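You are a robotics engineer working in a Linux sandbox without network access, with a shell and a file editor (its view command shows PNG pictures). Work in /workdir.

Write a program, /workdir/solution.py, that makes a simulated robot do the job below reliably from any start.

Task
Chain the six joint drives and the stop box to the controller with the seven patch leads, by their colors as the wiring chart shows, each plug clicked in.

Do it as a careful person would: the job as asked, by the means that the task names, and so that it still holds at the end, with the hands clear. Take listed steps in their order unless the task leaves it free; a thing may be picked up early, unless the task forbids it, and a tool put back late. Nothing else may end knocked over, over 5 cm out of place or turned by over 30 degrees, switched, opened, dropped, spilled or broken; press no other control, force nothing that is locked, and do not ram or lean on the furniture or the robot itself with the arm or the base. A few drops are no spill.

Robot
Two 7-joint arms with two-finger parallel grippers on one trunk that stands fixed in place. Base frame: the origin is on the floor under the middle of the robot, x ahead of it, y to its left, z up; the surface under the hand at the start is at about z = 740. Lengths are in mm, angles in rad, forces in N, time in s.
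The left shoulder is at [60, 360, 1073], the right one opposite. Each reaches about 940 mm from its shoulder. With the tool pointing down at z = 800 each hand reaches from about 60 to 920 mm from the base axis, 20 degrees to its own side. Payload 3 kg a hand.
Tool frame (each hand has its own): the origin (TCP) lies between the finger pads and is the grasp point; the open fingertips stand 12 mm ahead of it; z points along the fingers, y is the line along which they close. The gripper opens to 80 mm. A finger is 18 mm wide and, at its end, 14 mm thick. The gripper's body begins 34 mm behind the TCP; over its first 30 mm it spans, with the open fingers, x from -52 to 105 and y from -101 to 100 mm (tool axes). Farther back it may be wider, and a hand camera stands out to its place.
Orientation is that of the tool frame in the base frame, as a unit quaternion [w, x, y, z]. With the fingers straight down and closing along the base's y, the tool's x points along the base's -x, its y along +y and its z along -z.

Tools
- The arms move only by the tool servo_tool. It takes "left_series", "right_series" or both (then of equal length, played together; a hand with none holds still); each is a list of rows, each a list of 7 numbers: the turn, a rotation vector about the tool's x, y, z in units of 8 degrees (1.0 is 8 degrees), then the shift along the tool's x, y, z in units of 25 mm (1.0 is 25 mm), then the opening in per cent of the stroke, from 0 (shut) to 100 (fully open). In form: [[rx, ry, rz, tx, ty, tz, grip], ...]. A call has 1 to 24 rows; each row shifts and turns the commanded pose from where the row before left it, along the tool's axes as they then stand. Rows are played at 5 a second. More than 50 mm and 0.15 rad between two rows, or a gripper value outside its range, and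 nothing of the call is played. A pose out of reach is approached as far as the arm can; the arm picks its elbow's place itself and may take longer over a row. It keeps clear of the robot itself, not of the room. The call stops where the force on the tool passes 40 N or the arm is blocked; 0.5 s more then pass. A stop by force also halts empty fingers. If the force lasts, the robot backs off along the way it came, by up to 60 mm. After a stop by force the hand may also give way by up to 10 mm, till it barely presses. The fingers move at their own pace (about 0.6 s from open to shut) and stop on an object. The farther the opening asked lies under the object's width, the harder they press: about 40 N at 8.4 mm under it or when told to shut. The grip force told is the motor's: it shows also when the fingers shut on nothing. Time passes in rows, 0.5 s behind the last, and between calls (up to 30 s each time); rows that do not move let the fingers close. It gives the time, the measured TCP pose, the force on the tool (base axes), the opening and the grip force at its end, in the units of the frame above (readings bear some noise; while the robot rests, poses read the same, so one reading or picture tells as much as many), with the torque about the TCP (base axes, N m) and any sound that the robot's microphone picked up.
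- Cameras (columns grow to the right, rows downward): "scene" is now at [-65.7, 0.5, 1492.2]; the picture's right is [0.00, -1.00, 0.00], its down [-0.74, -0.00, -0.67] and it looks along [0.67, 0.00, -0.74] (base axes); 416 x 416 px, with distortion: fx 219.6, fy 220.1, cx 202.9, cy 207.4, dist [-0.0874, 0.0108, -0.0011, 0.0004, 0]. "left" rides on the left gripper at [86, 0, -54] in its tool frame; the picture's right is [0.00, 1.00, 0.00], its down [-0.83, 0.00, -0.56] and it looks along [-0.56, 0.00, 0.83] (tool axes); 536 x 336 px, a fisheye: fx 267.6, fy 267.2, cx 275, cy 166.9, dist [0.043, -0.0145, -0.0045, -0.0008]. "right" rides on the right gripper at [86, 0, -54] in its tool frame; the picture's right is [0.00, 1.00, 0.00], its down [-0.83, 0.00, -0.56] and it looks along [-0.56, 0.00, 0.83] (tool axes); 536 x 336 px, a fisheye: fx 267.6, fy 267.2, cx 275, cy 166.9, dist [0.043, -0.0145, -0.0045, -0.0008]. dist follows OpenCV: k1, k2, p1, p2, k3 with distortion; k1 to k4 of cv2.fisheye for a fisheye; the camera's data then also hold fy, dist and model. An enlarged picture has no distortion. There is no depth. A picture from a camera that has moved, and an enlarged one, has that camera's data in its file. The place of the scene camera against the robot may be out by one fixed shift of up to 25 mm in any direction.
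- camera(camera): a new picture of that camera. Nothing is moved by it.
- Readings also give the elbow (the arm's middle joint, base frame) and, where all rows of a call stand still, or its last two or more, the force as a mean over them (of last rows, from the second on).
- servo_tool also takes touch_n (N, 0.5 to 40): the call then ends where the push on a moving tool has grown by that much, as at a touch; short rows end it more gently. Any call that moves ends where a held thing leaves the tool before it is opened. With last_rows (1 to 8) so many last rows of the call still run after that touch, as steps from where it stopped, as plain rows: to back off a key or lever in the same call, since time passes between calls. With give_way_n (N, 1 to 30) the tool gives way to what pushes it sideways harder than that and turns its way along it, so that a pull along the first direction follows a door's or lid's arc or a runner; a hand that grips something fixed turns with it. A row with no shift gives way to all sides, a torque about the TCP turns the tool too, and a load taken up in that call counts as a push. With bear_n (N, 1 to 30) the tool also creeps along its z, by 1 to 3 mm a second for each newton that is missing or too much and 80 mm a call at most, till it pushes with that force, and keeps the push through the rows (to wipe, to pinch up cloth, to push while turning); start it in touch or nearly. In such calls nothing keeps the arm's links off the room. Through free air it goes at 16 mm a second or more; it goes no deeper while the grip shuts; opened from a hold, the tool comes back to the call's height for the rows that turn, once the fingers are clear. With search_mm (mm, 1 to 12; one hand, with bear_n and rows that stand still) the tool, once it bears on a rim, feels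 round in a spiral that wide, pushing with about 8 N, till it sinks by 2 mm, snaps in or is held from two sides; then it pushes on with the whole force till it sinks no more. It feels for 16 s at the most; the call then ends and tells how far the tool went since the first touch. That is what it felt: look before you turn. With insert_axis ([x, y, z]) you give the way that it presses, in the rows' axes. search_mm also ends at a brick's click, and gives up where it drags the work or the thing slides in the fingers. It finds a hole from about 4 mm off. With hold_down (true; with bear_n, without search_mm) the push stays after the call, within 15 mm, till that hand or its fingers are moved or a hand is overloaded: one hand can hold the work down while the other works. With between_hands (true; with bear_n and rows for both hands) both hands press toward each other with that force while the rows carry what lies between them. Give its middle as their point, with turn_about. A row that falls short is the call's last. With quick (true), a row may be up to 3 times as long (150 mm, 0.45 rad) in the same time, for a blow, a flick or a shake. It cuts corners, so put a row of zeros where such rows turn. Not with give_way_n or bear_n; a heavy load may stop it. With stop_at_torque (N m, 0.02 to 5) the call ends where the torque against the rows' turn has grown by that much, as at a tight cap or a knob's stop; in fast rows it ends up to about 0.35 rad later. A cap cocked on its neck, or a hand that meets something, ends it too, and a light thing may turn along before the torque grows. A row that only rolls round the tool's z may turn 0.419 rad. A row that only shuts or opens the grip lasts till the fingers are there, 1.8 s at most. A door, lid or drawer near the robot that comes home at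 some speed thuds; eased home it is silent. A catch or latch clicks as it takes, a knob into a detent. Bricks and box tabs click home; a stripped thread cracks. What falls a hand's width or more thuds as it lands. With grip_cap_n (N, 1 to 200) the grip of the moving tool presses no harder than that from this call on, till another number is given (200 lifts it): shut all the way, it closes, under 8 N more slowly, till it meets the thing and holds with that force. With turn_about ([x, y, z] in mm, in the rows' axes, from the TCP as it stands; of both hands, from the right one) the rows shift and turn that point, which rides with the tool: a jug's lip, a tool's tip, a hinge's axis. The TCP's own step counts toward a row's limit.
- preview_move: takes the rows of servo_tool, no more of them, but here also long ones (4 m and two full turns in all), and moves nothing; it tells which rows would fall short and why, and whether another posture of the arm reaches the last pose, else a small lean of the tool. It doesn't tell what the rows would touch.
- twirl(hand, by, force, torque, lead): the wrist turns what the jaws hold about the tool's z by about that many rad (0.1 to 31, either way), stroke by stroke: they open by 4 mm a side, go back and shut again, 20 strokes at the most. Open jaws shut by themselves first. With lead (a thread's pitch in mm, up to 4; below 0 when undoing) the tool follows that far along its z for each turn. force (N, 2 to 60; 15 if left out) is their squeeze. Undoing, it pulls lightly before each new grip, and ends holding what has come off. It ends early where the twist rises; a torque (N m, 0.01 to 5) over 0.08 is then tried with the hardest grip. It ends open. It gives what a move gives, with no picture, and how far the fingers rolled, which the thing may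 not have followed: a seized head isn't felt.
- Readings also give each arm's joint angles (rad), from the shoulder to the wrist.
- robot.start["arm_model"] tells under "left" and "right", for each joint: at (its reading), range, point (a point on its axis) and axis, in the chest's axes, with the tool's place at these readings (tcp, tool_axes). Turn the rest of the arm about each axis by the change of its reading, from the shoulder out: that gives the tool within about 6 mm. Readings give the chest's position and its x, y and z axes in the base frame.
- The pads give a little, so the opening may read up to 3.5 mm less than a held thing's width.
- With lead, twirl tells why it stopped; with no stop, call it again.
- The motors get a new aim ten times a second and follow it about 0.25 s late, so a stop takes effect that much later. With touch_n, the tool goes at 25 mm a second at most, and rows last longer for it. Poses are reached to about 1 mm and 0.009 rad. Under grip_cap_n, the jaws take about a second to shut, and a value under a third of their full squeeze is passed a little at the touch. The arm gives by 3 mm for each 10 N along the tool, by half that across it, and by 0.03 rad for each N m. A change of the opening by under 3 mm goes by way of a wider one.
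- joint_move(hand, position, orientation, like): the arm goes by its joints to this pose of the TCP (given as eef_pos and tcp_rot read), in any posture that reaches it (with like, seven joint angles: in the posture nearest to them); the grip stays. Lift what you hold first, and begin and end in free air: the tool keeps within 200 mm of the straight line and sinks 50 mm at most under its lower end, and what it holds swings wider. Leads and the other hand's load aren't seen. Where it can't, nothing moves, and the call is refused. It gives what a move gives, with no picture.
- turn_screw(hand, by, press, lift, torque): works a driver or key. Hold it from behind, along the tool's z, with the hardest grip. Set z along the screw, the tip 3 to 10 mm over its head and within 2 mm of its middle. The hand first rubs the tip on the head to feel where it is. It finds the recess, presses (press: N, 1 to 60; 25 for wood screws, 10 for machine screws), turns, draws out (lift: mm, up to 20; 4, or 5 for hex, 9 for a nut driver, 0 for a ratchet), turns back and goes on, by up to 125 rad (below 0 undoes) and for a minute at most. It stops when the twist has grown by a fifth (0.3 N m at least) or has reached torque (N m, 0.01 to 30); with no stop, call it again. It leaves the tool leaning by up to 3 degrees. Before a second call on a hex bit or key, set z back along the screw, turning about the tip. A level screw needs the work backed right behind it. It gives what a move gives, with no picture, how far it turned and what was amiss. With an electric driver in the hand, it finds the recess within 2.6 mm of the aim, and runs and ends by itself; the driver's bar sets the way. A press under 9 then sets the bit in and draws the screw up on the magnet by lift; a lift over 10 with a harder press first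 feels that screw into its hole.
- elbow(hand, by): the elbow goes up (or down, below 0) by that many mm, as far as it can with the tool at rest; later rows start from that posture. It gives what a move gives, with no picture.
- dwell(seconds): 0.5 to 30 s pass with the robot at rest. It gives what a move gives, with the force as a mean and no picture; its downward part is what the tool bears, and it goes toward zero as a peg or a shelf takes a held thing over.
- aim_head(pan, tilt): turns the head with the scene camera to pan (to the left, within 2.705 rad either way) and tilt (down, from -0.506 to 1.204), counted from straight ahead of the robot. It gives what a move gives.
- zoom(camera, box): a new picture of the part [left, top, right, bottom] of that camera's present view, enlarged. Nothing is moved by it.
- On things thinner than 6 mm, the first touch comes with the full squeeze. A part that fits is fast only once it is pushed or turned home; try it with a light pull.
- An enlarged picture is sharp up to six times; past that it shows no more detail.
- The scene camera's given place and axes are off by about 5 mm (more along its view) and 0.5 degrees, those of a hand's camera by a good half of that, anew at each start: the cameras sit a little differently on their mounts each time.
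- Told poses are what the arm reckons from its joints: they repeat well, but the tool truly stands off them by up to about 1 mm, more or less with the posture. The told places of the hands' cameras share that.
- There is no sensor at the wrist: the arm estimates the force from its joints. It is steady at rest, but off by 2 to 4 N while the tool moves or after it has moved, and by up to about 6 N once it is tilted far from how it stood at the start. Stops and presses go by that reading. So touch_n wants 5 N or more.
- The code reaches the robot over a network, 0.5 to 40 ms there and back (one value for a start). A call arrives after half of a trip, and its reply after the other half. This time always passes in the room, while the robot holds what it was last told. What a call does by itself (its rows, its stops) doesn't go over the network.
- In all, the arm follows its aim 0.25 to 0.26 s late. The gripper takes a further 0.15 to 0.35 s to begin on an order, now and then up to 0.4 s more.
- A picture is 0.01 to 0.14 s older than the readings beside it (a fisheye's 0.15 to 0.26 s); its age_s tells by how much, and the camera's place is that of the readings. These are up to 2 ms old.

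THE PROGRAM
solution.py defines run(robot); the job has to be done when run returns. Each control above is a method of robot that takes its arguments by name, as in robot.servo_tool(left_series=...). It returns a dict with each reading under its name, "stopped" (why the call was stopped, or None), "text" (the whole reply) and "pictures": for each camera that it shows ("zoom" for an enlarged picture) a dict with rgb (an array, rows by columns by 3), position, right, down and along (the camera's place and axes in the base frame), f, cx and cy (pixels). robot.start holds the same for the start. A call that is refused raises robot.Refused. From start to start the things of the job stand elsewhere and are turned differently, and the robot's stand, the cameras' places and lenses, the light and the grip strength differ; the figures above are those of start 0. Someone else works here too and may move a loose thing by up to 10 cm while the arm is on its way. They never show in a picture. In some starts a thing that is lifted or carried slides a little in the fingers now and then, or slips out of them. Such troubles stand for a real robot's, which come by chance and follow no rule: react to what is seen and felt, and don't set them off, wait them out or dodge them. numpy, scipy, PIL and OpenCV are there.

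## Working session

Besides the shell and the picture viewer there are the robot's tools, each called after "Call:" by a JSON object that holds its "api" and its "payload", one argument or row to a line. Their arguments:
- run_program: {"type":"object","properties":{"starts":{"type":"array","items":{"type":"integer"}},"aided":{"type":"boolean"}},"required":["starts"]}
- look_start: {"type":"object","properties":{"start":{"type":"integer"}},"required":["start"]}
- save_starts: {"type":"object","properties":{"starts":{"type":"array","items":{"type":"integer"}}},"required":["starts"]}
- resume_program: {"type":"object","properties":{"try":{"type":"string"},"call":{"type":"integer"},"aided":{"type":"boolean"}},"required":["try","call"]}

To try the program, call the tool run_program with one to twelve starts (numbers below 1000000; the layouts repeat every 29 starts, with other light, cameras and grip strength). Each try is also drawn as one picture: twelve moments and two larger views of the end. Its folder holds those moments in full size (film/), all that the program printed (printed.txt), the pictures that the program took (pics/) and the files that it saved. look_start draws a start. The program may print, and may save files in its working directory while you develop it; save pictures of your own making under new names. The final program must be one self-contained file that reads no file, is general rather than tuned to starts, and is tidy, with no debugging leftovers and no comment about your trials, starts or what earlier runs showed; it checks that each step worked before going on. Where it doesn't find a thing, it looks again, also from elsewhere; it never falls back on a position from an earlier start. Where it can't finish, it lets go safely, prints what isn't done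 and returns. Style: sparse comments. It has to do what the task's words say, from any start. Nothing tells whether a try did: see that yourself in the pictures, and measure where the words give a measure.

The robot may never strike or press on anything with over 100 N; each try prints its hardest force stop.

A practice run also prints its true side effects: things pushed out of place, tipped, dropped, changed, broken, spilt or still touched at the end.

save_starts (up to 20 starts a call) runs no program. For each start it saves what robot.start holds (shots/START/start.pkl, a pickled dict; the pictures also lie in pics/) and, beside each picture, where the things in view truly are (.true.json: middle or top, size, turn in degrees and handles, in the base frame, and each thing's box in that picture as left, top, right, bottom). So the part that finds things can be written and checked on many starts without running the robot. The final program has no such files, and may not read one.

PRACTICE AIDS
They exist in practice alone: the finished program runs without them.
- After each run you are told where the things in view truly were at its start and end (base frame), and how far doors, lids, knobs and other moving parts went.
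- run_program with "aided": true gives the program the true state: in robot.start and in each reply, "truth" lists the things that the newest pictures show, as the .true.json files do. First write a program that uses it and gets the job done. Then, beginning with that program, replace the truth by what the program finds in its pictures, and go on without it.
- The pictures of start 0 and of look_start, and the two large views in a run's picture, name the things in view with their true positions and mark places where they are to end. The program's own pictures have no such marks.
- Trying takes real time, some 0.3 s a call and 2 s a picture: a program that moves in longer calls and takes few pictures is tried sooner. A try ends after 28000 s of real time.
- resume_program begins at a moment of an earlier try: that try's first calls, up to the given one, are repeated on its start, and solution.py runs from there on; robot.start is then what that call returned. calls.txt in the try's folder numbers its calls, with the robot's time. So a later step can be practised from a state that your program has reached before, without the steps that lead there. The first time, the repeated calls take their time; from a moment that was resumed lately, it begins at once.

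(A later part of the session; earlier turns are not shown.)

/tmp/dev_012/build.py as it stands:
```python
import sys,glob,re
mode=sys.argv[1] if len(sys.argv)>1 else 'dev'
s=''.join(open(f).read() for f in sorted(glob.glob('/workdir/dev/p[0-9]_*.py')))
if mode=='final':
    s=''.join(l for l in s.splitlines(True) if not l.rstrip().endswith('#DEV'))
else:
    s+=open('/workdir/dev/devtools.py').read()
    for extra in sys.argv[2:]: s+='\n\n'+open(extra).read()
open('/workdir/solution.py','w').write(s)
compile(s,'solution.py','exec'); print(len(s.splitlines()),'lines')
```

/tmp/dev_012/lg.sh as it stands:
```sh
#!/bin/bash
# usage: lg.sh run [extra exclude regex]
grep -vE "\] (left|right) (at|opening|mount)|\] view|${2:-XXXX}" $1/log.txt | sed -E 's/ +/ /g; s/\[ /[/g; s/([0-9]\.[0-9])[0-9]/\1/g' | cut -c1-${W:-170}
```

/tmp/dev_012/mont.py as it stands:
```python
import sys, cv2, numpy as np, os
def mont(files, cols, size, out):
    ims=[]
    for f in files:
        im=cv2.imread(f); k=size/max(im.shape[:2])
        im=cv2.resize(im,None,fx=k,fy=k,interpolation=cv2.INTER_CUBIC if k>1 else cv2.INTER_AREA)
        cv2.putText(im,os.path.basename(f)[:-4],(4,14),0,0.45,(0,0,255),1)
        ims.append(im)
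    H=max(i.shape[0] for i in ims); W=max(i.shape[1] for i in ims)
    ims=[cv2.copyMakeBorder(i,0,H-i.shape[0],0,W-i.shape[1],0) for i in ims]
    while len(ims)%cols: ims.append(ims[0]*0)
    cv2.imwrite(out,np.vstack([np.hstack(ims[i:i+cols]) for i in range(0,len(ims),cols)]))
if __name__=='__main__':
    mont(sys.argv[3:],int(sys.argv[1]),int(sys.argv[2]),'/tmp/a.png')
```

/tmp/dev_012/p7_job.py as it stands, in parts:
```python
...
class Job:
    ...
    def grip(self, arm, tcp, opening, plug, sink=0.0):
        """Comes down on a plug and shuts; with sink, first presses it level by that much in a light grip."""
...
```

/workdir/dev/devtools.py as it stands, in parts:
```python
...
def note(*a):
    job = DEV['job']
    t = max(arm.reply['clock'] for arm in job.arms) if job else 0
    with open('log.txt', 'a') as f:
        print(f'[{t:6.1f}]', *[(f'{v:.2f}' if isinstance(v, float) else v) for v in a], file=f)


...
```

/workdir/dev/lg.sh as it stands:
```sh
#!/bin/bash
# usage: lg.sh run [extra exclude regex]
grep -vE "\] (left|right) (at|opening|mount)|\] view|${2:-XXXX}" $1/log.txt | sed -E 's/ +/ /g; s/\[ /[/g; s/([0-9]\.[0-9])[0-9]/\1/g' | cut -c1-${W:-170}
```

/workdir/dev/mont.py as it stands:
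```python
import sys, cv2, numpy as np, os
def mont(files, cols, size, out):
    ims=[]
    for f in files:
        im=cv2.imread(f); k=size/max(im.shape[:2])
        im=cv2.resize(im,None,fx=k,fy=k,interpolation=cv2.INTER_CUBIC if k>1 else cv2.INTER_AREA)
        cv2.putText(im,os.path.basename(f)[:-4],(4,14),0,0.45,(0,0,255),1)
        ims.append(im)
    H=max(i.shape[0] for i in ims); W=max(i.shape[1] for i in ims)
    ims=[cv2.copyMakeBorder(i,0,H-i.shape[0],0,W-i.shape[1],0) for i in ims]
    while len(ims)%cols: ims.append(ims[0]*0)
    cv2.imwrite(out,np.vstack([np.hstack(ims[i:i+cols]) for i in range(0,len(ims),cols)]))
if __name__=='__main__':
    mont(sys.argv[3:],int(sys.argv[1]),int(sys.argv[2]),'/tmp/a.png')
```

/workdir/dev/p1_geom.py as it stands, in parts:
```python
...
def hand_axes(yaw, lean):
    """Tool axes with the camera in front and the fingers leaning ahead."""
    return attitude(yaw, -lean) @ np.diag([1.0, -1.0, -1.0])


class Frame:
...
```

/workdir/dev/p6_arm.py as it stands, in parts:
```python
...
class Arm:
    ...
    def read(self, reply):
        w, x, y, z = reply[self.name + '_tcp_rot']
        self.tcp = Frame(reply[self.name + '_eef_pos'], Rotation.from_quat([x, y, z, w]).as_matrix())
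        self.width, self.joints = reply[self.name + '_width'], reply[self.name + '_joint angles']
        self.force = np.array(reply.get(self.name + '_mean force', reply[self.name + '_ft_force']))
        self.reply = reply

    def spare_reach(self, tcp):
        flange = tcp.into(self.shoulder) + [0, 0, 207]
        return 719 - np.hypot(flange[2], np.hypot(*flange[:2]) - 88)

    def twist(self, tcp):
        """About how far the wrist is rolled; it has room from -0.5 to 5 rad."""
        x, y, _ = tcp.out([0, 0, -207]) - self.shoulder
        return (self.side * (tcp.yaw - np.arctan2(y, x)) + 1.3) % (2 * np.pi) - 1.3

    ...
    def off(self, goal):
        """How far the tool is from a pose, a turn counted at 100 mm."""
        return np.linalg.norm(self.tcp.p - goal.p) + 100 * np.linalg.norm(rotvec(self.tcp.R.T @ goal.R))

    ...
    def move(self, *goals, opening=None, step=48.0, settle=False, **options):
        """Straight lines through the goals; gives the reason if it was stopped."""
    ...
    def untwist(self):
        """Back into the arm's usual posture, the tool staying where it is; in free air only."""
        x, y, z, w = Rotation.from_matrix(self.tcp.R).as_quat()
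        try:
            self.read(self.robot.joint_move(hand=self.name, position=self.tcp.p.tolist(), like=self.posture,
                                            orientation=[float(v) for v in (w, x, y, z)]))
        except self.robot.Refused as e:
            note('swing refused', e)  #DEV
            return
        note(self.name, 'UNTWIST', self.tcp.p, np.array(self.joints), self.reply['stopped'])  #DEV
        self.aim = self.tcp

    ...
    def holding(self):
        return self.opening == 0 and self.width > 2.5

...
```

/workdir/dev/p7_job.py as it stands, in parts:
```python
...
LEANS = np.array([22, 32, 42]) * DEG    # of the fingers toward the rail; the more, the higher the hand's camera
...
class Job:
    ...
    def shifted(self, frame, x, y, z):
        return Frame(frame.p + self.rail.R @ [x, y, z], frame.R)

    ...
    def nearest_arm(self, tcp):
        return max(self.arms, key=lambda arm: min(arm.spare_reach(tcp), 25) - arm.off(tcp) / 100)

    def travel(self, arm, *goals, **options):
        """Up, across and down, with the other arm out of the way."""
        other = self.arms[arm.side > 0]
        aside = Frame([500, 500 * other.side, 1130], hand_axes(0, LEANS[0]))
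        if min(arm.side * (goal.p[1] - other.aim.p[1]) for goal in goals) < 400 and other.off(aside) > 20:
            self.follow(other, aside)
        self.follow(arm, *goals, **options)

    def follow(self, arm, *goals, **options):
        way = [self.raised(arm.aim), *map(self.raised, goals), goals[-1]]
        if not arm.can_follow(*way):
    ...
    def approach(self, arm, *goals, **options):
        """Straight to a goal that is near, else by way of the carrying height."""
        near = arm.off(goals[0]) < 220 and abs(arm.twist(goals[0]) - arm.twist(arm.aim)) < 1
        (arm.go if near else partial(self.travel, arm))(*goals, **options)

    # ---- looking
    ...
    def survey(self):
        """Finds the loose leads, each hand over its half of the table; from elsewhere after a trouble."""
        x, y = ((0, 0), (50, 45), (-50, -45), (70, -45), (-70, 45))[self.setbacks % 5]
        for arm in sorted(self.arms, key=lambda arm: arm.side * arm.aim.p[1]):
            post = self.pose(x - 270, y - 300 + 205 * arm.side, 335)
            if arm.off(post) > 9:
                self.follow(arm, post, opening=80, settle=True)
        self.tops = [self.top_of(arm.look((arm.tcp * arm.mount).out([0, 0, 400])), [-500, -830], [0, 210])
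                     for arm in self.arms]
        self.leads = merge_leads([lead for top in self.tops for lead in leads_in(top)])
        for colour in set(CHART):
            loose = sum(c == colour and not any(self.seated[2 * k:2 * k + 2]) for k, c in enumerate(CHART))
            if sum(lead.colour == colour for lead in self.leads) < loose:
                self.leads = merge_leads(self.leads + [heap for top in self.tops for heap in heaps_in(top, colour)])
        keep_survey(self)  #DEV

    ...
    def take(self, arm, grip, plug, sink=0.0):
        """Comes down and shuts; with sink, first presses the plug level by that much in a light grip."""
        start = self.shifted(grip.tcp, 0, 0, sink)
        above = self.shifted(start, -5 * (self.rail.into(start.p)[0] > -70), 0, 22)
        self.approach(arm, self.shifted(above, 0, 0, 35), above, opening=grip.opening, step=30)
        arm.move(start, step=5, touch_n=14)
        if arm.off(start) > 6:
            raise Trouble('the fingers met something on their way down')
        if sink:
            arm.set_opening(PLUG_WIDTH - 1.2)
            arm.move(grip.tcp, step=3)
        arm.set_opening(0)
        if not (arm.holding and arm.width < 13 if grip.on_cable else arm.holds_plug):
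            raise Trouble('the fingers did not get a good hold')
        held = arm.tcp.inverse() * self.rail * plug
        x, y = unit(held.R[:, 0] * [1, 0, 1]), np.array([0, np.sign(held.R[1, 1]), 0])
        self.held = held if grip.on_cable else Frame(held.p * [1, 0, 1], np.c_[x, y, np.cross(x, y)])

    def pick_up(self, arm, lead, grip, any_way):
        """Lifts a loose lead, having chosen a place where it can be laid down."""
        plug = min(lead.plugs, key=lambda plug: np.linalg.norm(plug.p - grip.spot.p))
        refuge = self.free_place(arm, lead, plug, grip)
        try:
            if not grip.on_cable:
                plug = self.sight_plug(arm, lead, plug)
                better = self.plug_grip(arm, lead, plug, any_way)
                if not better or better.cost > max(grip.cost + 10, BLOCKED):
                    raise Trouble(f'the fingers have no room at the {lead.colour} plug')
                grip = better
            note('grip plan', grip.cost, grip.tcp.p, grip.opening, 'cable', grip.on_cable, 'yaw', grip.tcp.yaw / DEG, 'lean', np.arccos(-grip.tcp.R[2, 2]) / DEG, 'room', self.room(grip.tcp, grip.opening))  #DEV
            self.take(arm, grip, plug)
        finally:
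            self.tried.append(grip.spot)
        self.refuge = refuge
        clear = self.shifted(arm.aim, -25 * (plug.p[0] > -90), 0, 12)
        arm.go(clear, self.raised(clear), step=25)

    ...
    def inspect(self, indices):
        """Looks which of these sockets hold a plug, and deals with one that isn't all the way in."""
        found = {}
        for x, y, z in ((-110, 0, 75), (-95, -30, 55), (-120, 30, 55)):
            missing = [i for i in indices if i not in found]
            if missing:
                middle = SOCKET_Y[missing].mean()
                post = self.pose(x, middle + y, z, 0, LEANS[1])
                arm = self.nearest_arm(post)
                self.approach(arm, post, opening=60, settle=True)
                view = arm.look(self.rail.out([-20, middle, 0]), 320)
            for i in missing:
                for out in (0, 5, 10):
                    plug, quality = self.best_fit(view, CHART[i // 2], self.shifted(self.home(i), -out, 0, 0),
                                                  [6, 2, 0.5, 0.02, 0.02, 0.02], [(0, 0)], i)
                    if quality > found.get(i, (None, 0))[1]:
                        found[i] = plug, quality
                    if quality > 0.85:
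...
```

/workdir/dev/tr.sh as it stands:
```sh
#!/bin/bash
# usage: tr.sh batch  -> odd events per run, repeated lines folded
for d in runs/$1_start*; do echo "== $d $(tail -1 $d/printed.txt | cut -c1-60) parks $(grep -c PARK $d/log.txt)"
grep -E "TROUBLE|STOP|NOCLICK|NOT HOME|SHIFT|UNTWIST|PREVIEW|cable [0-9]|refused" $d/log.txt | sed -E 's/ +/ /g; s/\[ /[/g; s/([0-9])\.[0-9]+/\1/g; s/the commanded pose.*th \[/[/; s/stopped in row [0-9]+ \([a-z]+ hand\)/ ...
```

```bash
cd /workdir; cat > dev/win.sh <<'E'
#!/bin/bash
# usage: win.sh run t0 t1
awk -F'[][]' -v a=$2 -v b=$3 '$2>=a && $2<=b' runs/$1/log.txt | grep -vE "\] view" | sed -E 's/ +/ /g; s/\[ /[/g; s/ \]/]/g; s/([0-9]{2})\.[0-9]*/\1/g; s/([0-9]\.[0-9])[0-9]/\1/g; s/\] \[[-0-9. ]+\] F/] F/' | cut -c1-${W:-150}
E
chmod +x dev/win.sh; dev/win.sh 013_start46 495 517.5 | grep -vE "fit|inspect"; echo; dev/win.sh 013_start38 152 175; echo; dev/win.sh 013_start39 268 281; echo;  dev/win.sh 013_start52 205 246
```

```text
[495] right at [704 -412 760] err [-0.2 0.2 0.1] F [2.3 1.1 0.7] w 35 j [2.0 -1.2 -2.2 1.8 -2.3 0.3 -1.8] 
[496] right opening 14 w 15 F [2.2 0.9 0.7] None
[497] right at [704 -412 757] err [-0.3 0.3 0.6] F [3.1 0.3 1.1] w 15 j [2.0 -1.2 -2.2 1.8 -2.3 0.3 -1.8] 
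[498] right opening 0 w 15 F [1.6 0.9 0.9] None
[499] right at [693 -412 759] err [0.4 -0.1 -0.6] F [3.4 0.9 -0.3] w 15 j [2.0 -1.2 -2.2 1.8 -2.4 0.3 -1.8] 
[501] right at [683 -384 803] err [0.2 0.5 0.0] F [3.4 0.2 0.1] w 15 j [2. -1.0 -2.1 2.0 -2.3 0.5 -1.6] 
[501] held [6.4 0.1 20] lean 42 room 10
[502] right at [687 -384 803] err [0.2 -0.1 0.1] F [2. -0.4 -1.3] w 15 j [2. -1.1 -2.1 2.0 -2.3 0.5 -1.6] 
[503] right at [695 -384 803] err [0.3 0.3 -0.0] F [1. 1.5 -0.1] w 15 j [2.0 -1.1 -2.1 2.0 -2.3 0.5 -1.6] 
[507] PUSH 13 reached [0.0 -0.2 -0.4] heard snap went [[6.2, -0.5, -0.2]] it sank and bears again, or is held fro F [-5.7 0.2 0.5] w 15
[508] right opening 28 w 28 F [-0.0 0.8 0.3] None
[510] right at [697 -384 848] err [-0. 0.1 -0.4] F [3.5 0.2 0.4] w 28 j [1.9 -1.0 -2.0 2.0 -2.2 0.4 -1.7] 
[511] right at [633 -339 866] err [0.5 -0.0 -0.5] F [1.5 0.5 0.2] w 60 j [1.9 -0.8 -2.0 2.2 -1.8 0.5 -1.8] 
[513] right at [633 -209 866] err [0.4 0.3 0.2] F [2.2 0.4 -0.0] w 60 j [2.2 -0.8 -1.9 2.2 -1.8 0.7 -1.6] 
[515] right at [633 -59 866] err [0.6 0.1 0.0] F [2.2 0.7 0.1] w 60 j [2.6 -0.9 -1.9 2.0 -1.8 0.9 -1.5] 
[517] right at [633 126 866] err [0.8 -37 -0.3] F [1.3 0.8 -0.3] w 60 j [2.8 -1.6 -1.6 1.7 -2.2 1.4 -1.6] 
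[517] TROUBLE the right hand did not arrive (out of reach)
[517] PREVIEW right hand would fall short: row 1, 2, 3, 4, 5 (row 1: the arm would meet the other arm; short by 85 mm and 0.0 rad; another posture of 

[152] left at [709 96 846] err [0.6 0.1 -1.6] F [1.3 -0.3 -1.1] w 28 j [1.1 0.9 -0.9 1.8 -1.0 -0.3 -1.2] 
[155] left at [471 67 1126] err [0.4 -0.6 -1.0] F [0.1 -0.2 0.4] w 80 j [0.9 -0.3 -0.2 2.3 -0.4 0.8 -2.2] 
[157] right at [472 -342 1126] err [0.3 -0.3 -0.1] F [-0.2 -2.3 -1.6] w 80 j [0.3 -0.6 -0.3 2.6 -0.3 0.7 -2.8] 
[157] survey 23 b2(-187,-63,-0) y2(-218,-183,1) y2(-215,-305,2) b2(-52,-393,11) y2(-80,-495,6) b2(-52,-616,-39) over: []
[157] LEAD 1 blue right [-52 -392 -45] 10
[162] left at [500 500 1130] err [0.2 0. 0.3] F [1.4 0.5 -0.6] w 80 j [0.6 -0.7 -0.8 2.4 -0.6 0.8 -2.9] 
[165] right at [614 -261 861] err [0.5 0.2 0.4] F [-0.9 -1.2 -2.0] w 33 j [0.3 0.3 -0.0 2.4 0.3 0.0 -3.4] 
[165] fit 24 q 1.0 world [691 -230 745] ypr [9.7 -1.4 1.1] ('truth', [692, -230, 747], 10, 90)
[165] grip plan 4.0 [688 -230 756] 34 cable False yaw 9.7 lean 42 room 2.0
[167] right at [683 -230 778] err [-0.0 0.3 -0.3] F [-0.5 -0.8 -2.7] w 33 j [0.1 0.7 0.0 2.1 0.1 -0.5 -3.2] 
[168] right at [688 -230 756] err [0.3 0.2 1.0] F [-1.4 -2.6 -1.6] w 33 j [0.2 0.8 0.0 2.1 0.1 -0.5 -3.2] 
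[170] right opening 0 w 15 F [-0.8 -2.3 -1.6] None
[170] right at [663 -230 951] err [17 0.3 -189] F [0.1 -0.7 -3.6] w 15 j [0.2 0.8 -0.0 2.1 0.0 -0.5 -3.1] 
[170] TROUBLE the right hand did not arrive (out of reach)
[170] PREVIEW right hand would fall short: row 5 (row 5: joint 6 at its end (1 is at the shoulder); short by 76 mm and 0.0 rad; another posture of the
[173] right at [592 -230 991] err [1.0 -0.5 0.4] F [-0.8 -1.5 -2.1] w 15 j [0.8 0.0 -0.4 2.6 0.4 -0.2 -3.4] 
[174] right UNTWIST [593 -230 992] [0.8 0.0 -0.4 2.6 0.4 -0.2 -3.4] None

[269] left at [522 67 1126] err [0.4 0.1 -0.1] F [3.1 -1.3 -1.6] w 80 j [0.6 -0.1 -0.0 2.2 -0.3 0.8 -2.3] 
[269] survey 35 b2(-201,-53,2) y2(-216,-195,1) y2(-305,-329,1) y2(-79,-488,-1) over: []
[269] LEAD 3 blue right [-201 -53 -45] 2.0
[273] left at [500 500 1130] err [1. 0.9 -0.5] F [1. -1.1 -0.9] w 80 j [0.3 -0.6 -0.6 2.5 -0.3 0.7 -3.2] 
[277] right at [513 90 861] err [-0.3 -0.1 0.0] F [1.0 0. -0.0] w 34 j [2.8 -1.1 -1.8 1.9 -1.7 1.2 -1.4] 
[277] fit 36 q 1.0 world [594 107 745] ypr [0.7 -2.5 0.3] ('truth', [595, 109, 747], 1.0, 90)
[277] grip plan 0.0 [591 107 756] 34 cable False yaw 0.6 lean 22 room 2.5
[279] right at [591 107 778] err [-26 -7.0 51] F [0. 0.1 0.3] w 34 j [2.8 -1.7 -1.5 1.8 -2.1 1.5 -1.6] 
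[279] TROUBLE the right hand did not arrive (out of reach)
[280] right opening 47 w 47 F [0.1 -0.1 0.7] None

[205] PUSH 3 reached [-0.1 -0.2 -0.6] heard snap went [[5.8, 0.1, 0.2]] it sank and bears again, or is held from F [-8.2 1.6 -0.0] w 15
[206] left opening 28 w 28 F [-2.9 1.6 -0.4] None
[207] left at [699 146 848] err [0.3 -0.4 -1.5] F [-0.4 1.8 0.9] w 28 j [0.8 0.7 -0.5 2.1 -0.0 -0.2 -2.5] 
[211] left at [472 217 1126] err [0.7 -0.2 0.1] F [-2.2 0.6 -1.0] w 79 j [1.2 -0.7 -0.7 2.5 -0.8 1.0 -2.1] 
[213] right at [472 -192 1126] err [-0.4 -0.1 -0.7] F [1.1 -0.6 0.] w 80 j [0.6 -0.5 -0.1 2.5 -0.3 0.7 -2.4] 
[213] survey 29 b2(-231,-65,3) y2(-230,-179,1) y2(-235,-290,1) y2(-104,-539,21) b2(-179,-597,-1) over: []
[213] LEAD 2 blue left [-231 -65 -45] 2.6
[217] left at [434 227 861] err [1.0 -0.0 0.3] F [-1.0 -0.1 -0.1] w 33 j [1.3 0.0 -1.2 2.7 -1.5 0. -1.4] 
[217] fit 30 q 1.0 world [513 247 746] ypr [1.8 -1.6 -0.] ('truth', [513, 248, 747], 2.0, 90)
[217] grip plan 0.0 [510 247 756] 34 cable False yaw 1.8 lean 22 room 2.5
[219] left at [510 247 778] err [0.8 0.4 0.2] F [-0.1 -0.3 0.] w 33 j [0.2 0.4 -0.1 2.3 -2.1 -0.0 -0.8] 
[221] left at [510 247 756] err [0.9 0.0 -0.0] F [-1.4 0.4 -0.8] w 33 j [0.1 0.5 -0.0 2.2 -2.2 0.0 -0.7] 
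[222] left opening 0 w 15 F [-2.2 0.7 -1.2] None
[224] left at [510 247 951] err [1.7 -0.8 0.5] F [-1.2 0.4 -0.7] w 15 j [1.4 0.4 -1.4 2.2 -2.3 -0.5 -0.4] 
[227] right at [500 -500 1130] err [-1.2 -0.5 -0.3] F [1.1 -0.5 -2.3] w 80 j [0.4 -0.6 -0.7 2.5 -0.4 0.8 -3.1] 
[227] PREVIEW left hand would fall short: row 2, 3, 4, 5 (row 2: joint 5, 6 at its end (1 is at the shoulder); short by 10 mm and 0.07 rad; another po
[229] left at [510 247 991] err [0.9 -0.2 -0.2] F [-0.2 1. 0.9] w 15 j [1.4 0.2 -1.2 2.1 -2.8 -0.5 0.0] 
[229] swing refused it found no way there; nothing moved
[230] left at [683 106 951] err [-165 130 38] F [-1.1 0.3 -1.3] w 15 j [1.3 0.2 -1.1 2.0 -2.8 -0.5 0.0] 
[230] TROUBLE the left hand did not arrive (out of reach)
[233] left at [576 260 818] err [0.0 0.5 1.6] F [-0.3 0.8 -0.8] w 15 j [0.5 0.5 -0.4 1.9 -2.4 -0.3 -0.4] 
[234] left at [556 260 766] err [-0.4 0.1 0.8] F [-1.7 0.7 1.] w 15 j [0.3 0.6 -0.2 2.0 -2.4 -0.1 -0.4] 
[235] left at [556 260 758] err [-0.6 0.3 0.9] F [-1.4 0.5 -0.5] w 15 j [0.3 0.6 -0.2 2.0 -2.4 -0.1 -0.4] 
[236] left opening 28 w 28 F [-2.0 0.5 -0.5] None
[237] left at [541 260 803] err [-1.0 0.2 1.7] F [-2.3 0. -0.1] w 28 j [0.5 0.5 -0.4 2.1 -2.4 -0.2 -0.4] 
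[238] left opening 41 w 41 F [-0.8 0.3 -0.5] None
[239] left at [526 260 863] err [-1.3 0.0 1.7] F [-0.7 0.7 -0.7] w 41 j [0.7 0.4 -0.6 2.1 -2.5 -0.3 -0.3] 
[239] PREVIEW left hand would fall short: row 2, 3, 4 (row 2: joint 5, 6 at its end (1 is at the shoulder); short by 61 mm and 0.0 rad; another postur
[241] left at [526 260 991] err [-0.2 1.3 -17] F [-1.4 1.9 -0.9] w 41 j [1.0 0.2 -0.9 2.0 -2.8 -0.5 -0.0] 
[245] left UNTWIST [525 261 974] [0.5 -0.1 -0.3 2.6 -0.3 0.3 -2.6] None
```

```bash
cd /workdir; grep -E "^\[ *(169|170|171)\." runs/013_start38/log.txt | cut -c1-60; grep -nE " (169|170|171)\.[0-9] " runs/013_start38/calls.txt | cut -c1-300 | head -5; sed -n 100,102p runs/013_start38/calls.txt | cut -c1-200; dev/win.sh 013_start24 301 335 | grep -vE "^\[3(2[5-9]|3)...(left|right) at"; dev/win.sh 013_start34 244 250; dev/win.sh 013_start37 231 243;  dev/win.sh 013_start37 272 278
```

```text
[ 170.0] right opening 0 w 15.40 F [-0.86 -2.36 -1.62] None
[ 170.8] right at [ 663.27 -230.68  951.96] err [  17.43    
[ 170.8] TROUBLE the right hand did not arrive (out of reach
[ 170.8] PREVIEW right hand would fall short: row 5 (row 5: 
130:130 170.0 s servo_tool
131:131 170.8 s servo_tool
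132:132 170.8 s preview_move
100 131.2 s servo_tool
101 132.1 s servo_tool
102 133.7 s servo_tool
[301] right at [472 -142 1127] err [-0.0 -0.3 -1.1] F [2.2 -0.1 1.1] w 79 j [0.4 -0.4 0.0 2.5 -0.2 0.7 -2.4] 
[301] survey 38 y2(-230,-110,3) y2(-185,-231,-0) y2(-107,-520,30) b1H(-122,-695,-30) over: []
[301] PARK blue right [-162 -671 -45] 149 cable 23
[301] grip plan 23 [579 -309 752] 22 cable True yaw -30 lean 5.0 room 0.0
[307] right at [579 -309 774] err [0.8 -0.8 -1.3] F [1.2 0.8 1.9] w 22 j [0.2 0.5 -0.1 2.3 -0.0 0.2 -2.4] 
[309] right STOP stopped in row 5 (right hand): the force on the tool passed its limit at 40 N (the readings are from after the stop); the commanded p
[310] right opening 0 w 3.0 F [0.9 -0.3 2.5] None
[312] right at [580 -309 952] err [0.3 0.1 -0.5] F [0.8 0.9 -0.6] w 3.0 j [0.2 0.0 -0.0 2.3 -0.0 0.6 -2.4] 
[312] to [-185 -437 -45]
[314] left at [500 500 1130] err [1.1 -0.4 0.4] F [0.3 -0.1 -0.8] w 79 j [1.1 -1.3 -1.0 2.4 -1.2 1.4 -2.6] 
[317] right at [576 -75 884] err [0.2 0.1 -0.2] F [1.3 -0.2 0.8] w 3.0 j [0.4 0.3 0.0 2.1 -0.1 0.5 -2.5] 
[320] right at [511 -74 762] err [0.8 -0.0 -0.1] F [0.3 1. 1.7] w 3.0 j [0.5 0.5 0.0 2.2 -0.2 0.2 -2.3] 
[321] right at [511 -74 754] err [1.1 -0.2 -0.2] F [1.6 -0.7 0.1] w 3.0 j [0.5 0.5 0.0 2.2 -0.2 0.2 -2.3] 
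[322] right opening 16 w 16 F [1.6 -0.5 -0.1] None
[324] right at [495 -124 814] err [0.8 -0.7 -0.0] F [0. -0.5 2.3] w 16 j [0.4 0.3 0.0 2.4 -0.1 0.2 -2.4] 
[326] right at [472 -142 1127] err [1.0 -1.1 0.1] F [1.7 -0.3 2.5] w 79 j [0.4 -0.4 0.1 2.4 -0.1 0.7 -2.5] 
[329] left at [473 267 1127] err [0.2 -0.5 -0.4] F [0.4 0.1 -0.8] w 79 j [1.4 -1.1 -0.9 2.5 -1.1 1.3 -2.1] 
[329] survey 40 y2(-230,-110,1) y2(-185,-231,-0) b2(-283,-547,-91) y2(-107,-521,30) over: []
[329] LEAD 3 blue right [-282 -546 -45] -91
[335] fit 41 q 0.9 world [460 -184 745] ypr [-90 4.1 -1.6] ('truth', [461, -185, 747], 269, 90)
[335] grip plan 0.4 [460 -181 757] 34 cable False yaw -90 lean 22 room 2.5
[244] left at [500 500 1130] err [-1.5 0.5 0.2] F [-1. 1.3 -0.3] w 79 j [0.1 -0.5 -0.4 2.5 -0.1 0.7 -3.3] 
[247] right at [729 7.7 951] err [-1.5 0.1 0.8] F [0.9 0.5 0.7] w 15 j [0.7 0.6 -0.2 1.6 -0.3 0.4 -2.3] 
[249] right at [729 7.7 803] err [-1.5 0.1 0.8] F [-0.2 1.6 -0.2] w 15 j [0.7 0.9 -0.2 1.5 -0.3 0.2 -2.2] 
[249] fit 34 q 0.9 world [733 8.1 792] ypr [0.0 -21 1.3] ('truth', [733, 7.0, 793], 2.0, 114)
[249] held [-2.1 -0.2 12] lean 7.8 room -2.9
[249] TROUBLE the plug sits badly in the fingers
[231] left UNTWIST [472 166 1127] [0.3 -0.5 0.1 2.5 -0.1 0.7 -2.5] None
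[234] left at [500 500 1130] err [-2. 0.7 0.7] F [0.1 0.1 -1.1] w 79 j [0.1 -0.5 -0.4 2.5 -0.2 0.7 -3.2] 
[234] PREVIEW right hand would fall short: row 4, 5 (row 4: joint 1 at its end (1 is at the shoulder); short by 4.0 mm and 0.0 rad; another posture of
[235] right at [586 -322 991] err [-1.0 -1.1 0.4] F [0.6 -1.6 -1.3] w 15 j [1.4 -0.3 -1.4 2.4 -0.4 0.3 -3.2] 
[236] right UNTWIST [585 -323 992] [1.4 -0.3 -1.4 2.4 -0.4 0.3 -3.2] None
[239] right at [679 57 951] err [-1.4 -4.0 0.3] F [-1. 1.1 -0.4] w 15 j [2.8 -1.3 -1.6 1.5 -1.6 1.4 -1.8] 
[241] right at [679 57 803] err [-1.3 -6.0 0.9] F [0.7 2.1 0.3] w 15 j [2.8 -1.7 -1.6 1.5 -2.0 1.4 -1.8] 
[241] fit 31 q 0.9 world [683 51 793] ypr [0.1 -3.7 -0.0] ('truth', [683, 51, 793], 1.0, 96)
[241] held [1.7 -0.0 12] lean 15 room 3.5
[242] right at [699 57 803] err [-21 -6. 0.8] F [0.5 2.4 0.4] w 15 j [2.8 -1.7 -1.6 1.5 -2.0 1.4 -1.8] 
[242] TROUBLE the right hand did not arrive (out of reach)
[272] left at [552 210 951] err [-0.5 1.4 -0.3] F [0. -1.7 -2.] w 14 j [-0.2 -0.0 0.5 2.5 -0.4 0.2 -2.4] 
[275] left at [680 57 951] err [0.4 1.7 -1.2] F [-0.7 0.7 -2.1] w 14 j [-0.0 0.5 0.5 1.8 -0.7 0.6 -2.1] 
[277] left at [680 56 803] err [0.1 2.2 -1.1] F [-0.2 0.3 -1.0] w 14 j [0.1 0.7 0.3 1.7 -0.9 0.4 -1.9] 
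[277] fit 35 q 0.9 world [685 59 787] ypr [0.2 -23 1.2] ('truth', [685, 59, 788], 1.0, 116)
[277] held [-0.1 -0.1 15] lean -3.2 room -9.5
[277] TROUBLE the plug sits badly in the fingers
```

```bash
cd /workdir; grep -h "40 N" runs/013_start24/log.txt | cut -c150-300; ls runs/013_start24/pics | awk -F_ '$1>215 && $1<240' | grep png | tr '\n' ' '; python3 dev/mont.py 3 420 runs/013_start24/survey038.png runs/013_start24/survey040.png runs/013_start24/fit041.jpg runs/013_start56/$(cd runs/013_start56; grep -B1 -m1 "cable 24" log.txt | head -1 | awk '{printf "survey%03d.png",$4}') runs/013_start34/survey014.png runs/013_start34/survey011.png; dev/lg.sh runs/013_start56 'fit|held|grip plan|PUSH|inspect|  to' | awk -F'[][]' '$2>280 && $2<400' | cut -c1-140
```

```text
ed pose is now the me [ 580.1 -309.8  753.8] [0.8 0.1 1.8] w 22.70 
217_zoom.png 228_zoom.png 235_zoom.png [295.6] survey 38 b2(-195,-80,-1) y2(-304,-206,2) y1H(-117,-478,-46) y2(-274,-510,3) over: []
[295.6] LEAD 3 blue left [-194.8 -79.7 -45. ] -1.3
[324.8] second 7 plug [-45.5 -79.1 -41.0] -28.6 cost 6.0 tcp [-44.9 -371.5 -34.7 ] yaw 0.0
[348.4] survey 44 y2(-305,-207,1) y1?(-177,-411,130) y2(-273,-510,1) over: []
[348.4] PARK yellow left [-176.7 -411.4 -45. ] 129.7 1.2
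[355.4] TROUBLE the yellow lead is no longer where it was
[361.9] survey 47 y2(-305,-207,2) y1H(-117,-478,-46) y2(-274,-510,2) over: []
[361.9] PARK yellow left [-171. -422.8 -45. ] 132.4 cable 24.6
[392.6] survey 49 y2(-304,-206,2) y2(-267,-397,67) y2(-273,-510,-3) over: []
[392.6] LEAD 4 yellow right [-304.1 -206.0 -45. ] 1.7
```

View /tmp/a.png

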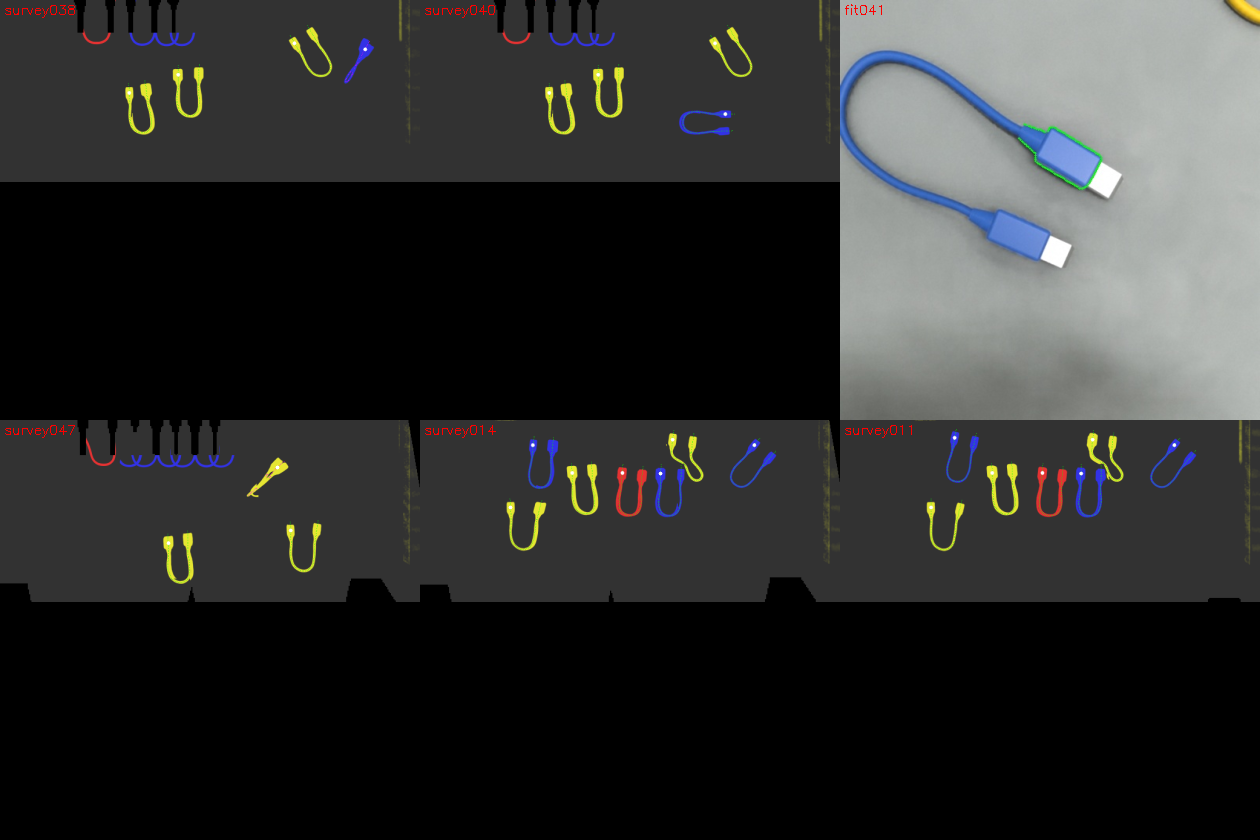

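```bash
cd /workdir; python3 - <<'E'
p='/workdir/dev/p7_job.py'; s=open(p).read()
def rep(a,b):
    global s
    assert s.count(a)==1,(a,s.count(a))
    s=s.replace(a,b)
rep('''    def travel(self, arm, *goals, **options):
        """Up, across and down, with the other arm out of the way."""
        other = self.arms[arm.side > 0]
        aside = Frame([500, 500 * other.side, 1130], hand_axes(0, LEANS[0]))
        if min(arm.side * (goal.p[1] - other.aim.p[1]) for goal in goals) < 400 and other.off(aside) > 20:
            self.follow(other, aside)
        self.follow(arm, *goals, **options)

    def follow(self, arm, *goals, **options):
''','''    def make_way(self, arm, goals):
        other = self.arms[arm.side > 0]
        aside = Frame([540, 500 * other.side, 1130], hand_axes(0.5 * other.side, LEANS[0]))
        if min(arm.side * (goal.p[1] - other.aim.p[1]) for goal in (arm.aim, *goals)) < 400 and other.off(aside) > 20:
            self.follow(other, aside)

    def travel(self, arm, *goals, **options):
        self.make_way(arm, goals)
        self.follow(arm, *goals, **options)

    def follow(self, arm, *goals, **options):
        """Up, across and down."""
''')
rep('''        near = arm.off(goals[0]) < 220 and abs(arm.twist(goals[0]) - arm.twist(arm.aim)) < 1
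        (arm.go if near else partial(self.travel, arm))(*goals, **options)
''','''        self.make_way(arm, goals)
        near = arm.off(goals[0]) < 220 and abs(arm.twist(goals[0]) - arm.twist(arm.aim)) < 1
        (arm.go if near else partial(self.follow, arm))(*goals, **options)
''')
rep('''                self.follow(arm, post, opening=80, settle=True)
''','''                self.follow(arm, post, opening=80, settle=True)
            if abs(arm.joints[2]) > 0.45 or abs(arm.joints[4]) > 1.2:
                arm.untwist()
''')
rep('''        arm.move(start, step=5, touch_n=14)
        if arm.off(start) > 6:''','''        if not arm.move(self.shifted(start, 0, 0, 4 * grip.on_cable), step=5, touch_n=14) and grip.on_cable:
            arm.move(start, step=1, touch_n=6)
        if arm.off(start) > 6:''')
rep("clear = self.shifted(arm.aim, -25 * (plug.p[0] > -90), 0, 12)","clear = self.shifted(arm.aim, np.clip(-55 - max(p.p[0] for p in lead.plugs), -25, 0), 0, 12)")
rep('''                arm = self.nearest_arm(post)
''','''                arm = max(self.arms, key=lambda arm: arm.spare_reach(post))
''')
open(p,'w').write(s)
p='/workdir/dev/p6_arm.py'; s=open(p).read()
rep("self.width > 2.5","self.width > 1.5")
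rep("note(self.name, 'UNTWIST',","note(self.name, 'untwist',")
open(p,'w').write(s)
E
python3 dev/build.py dev
```

```text
1386 lines
```

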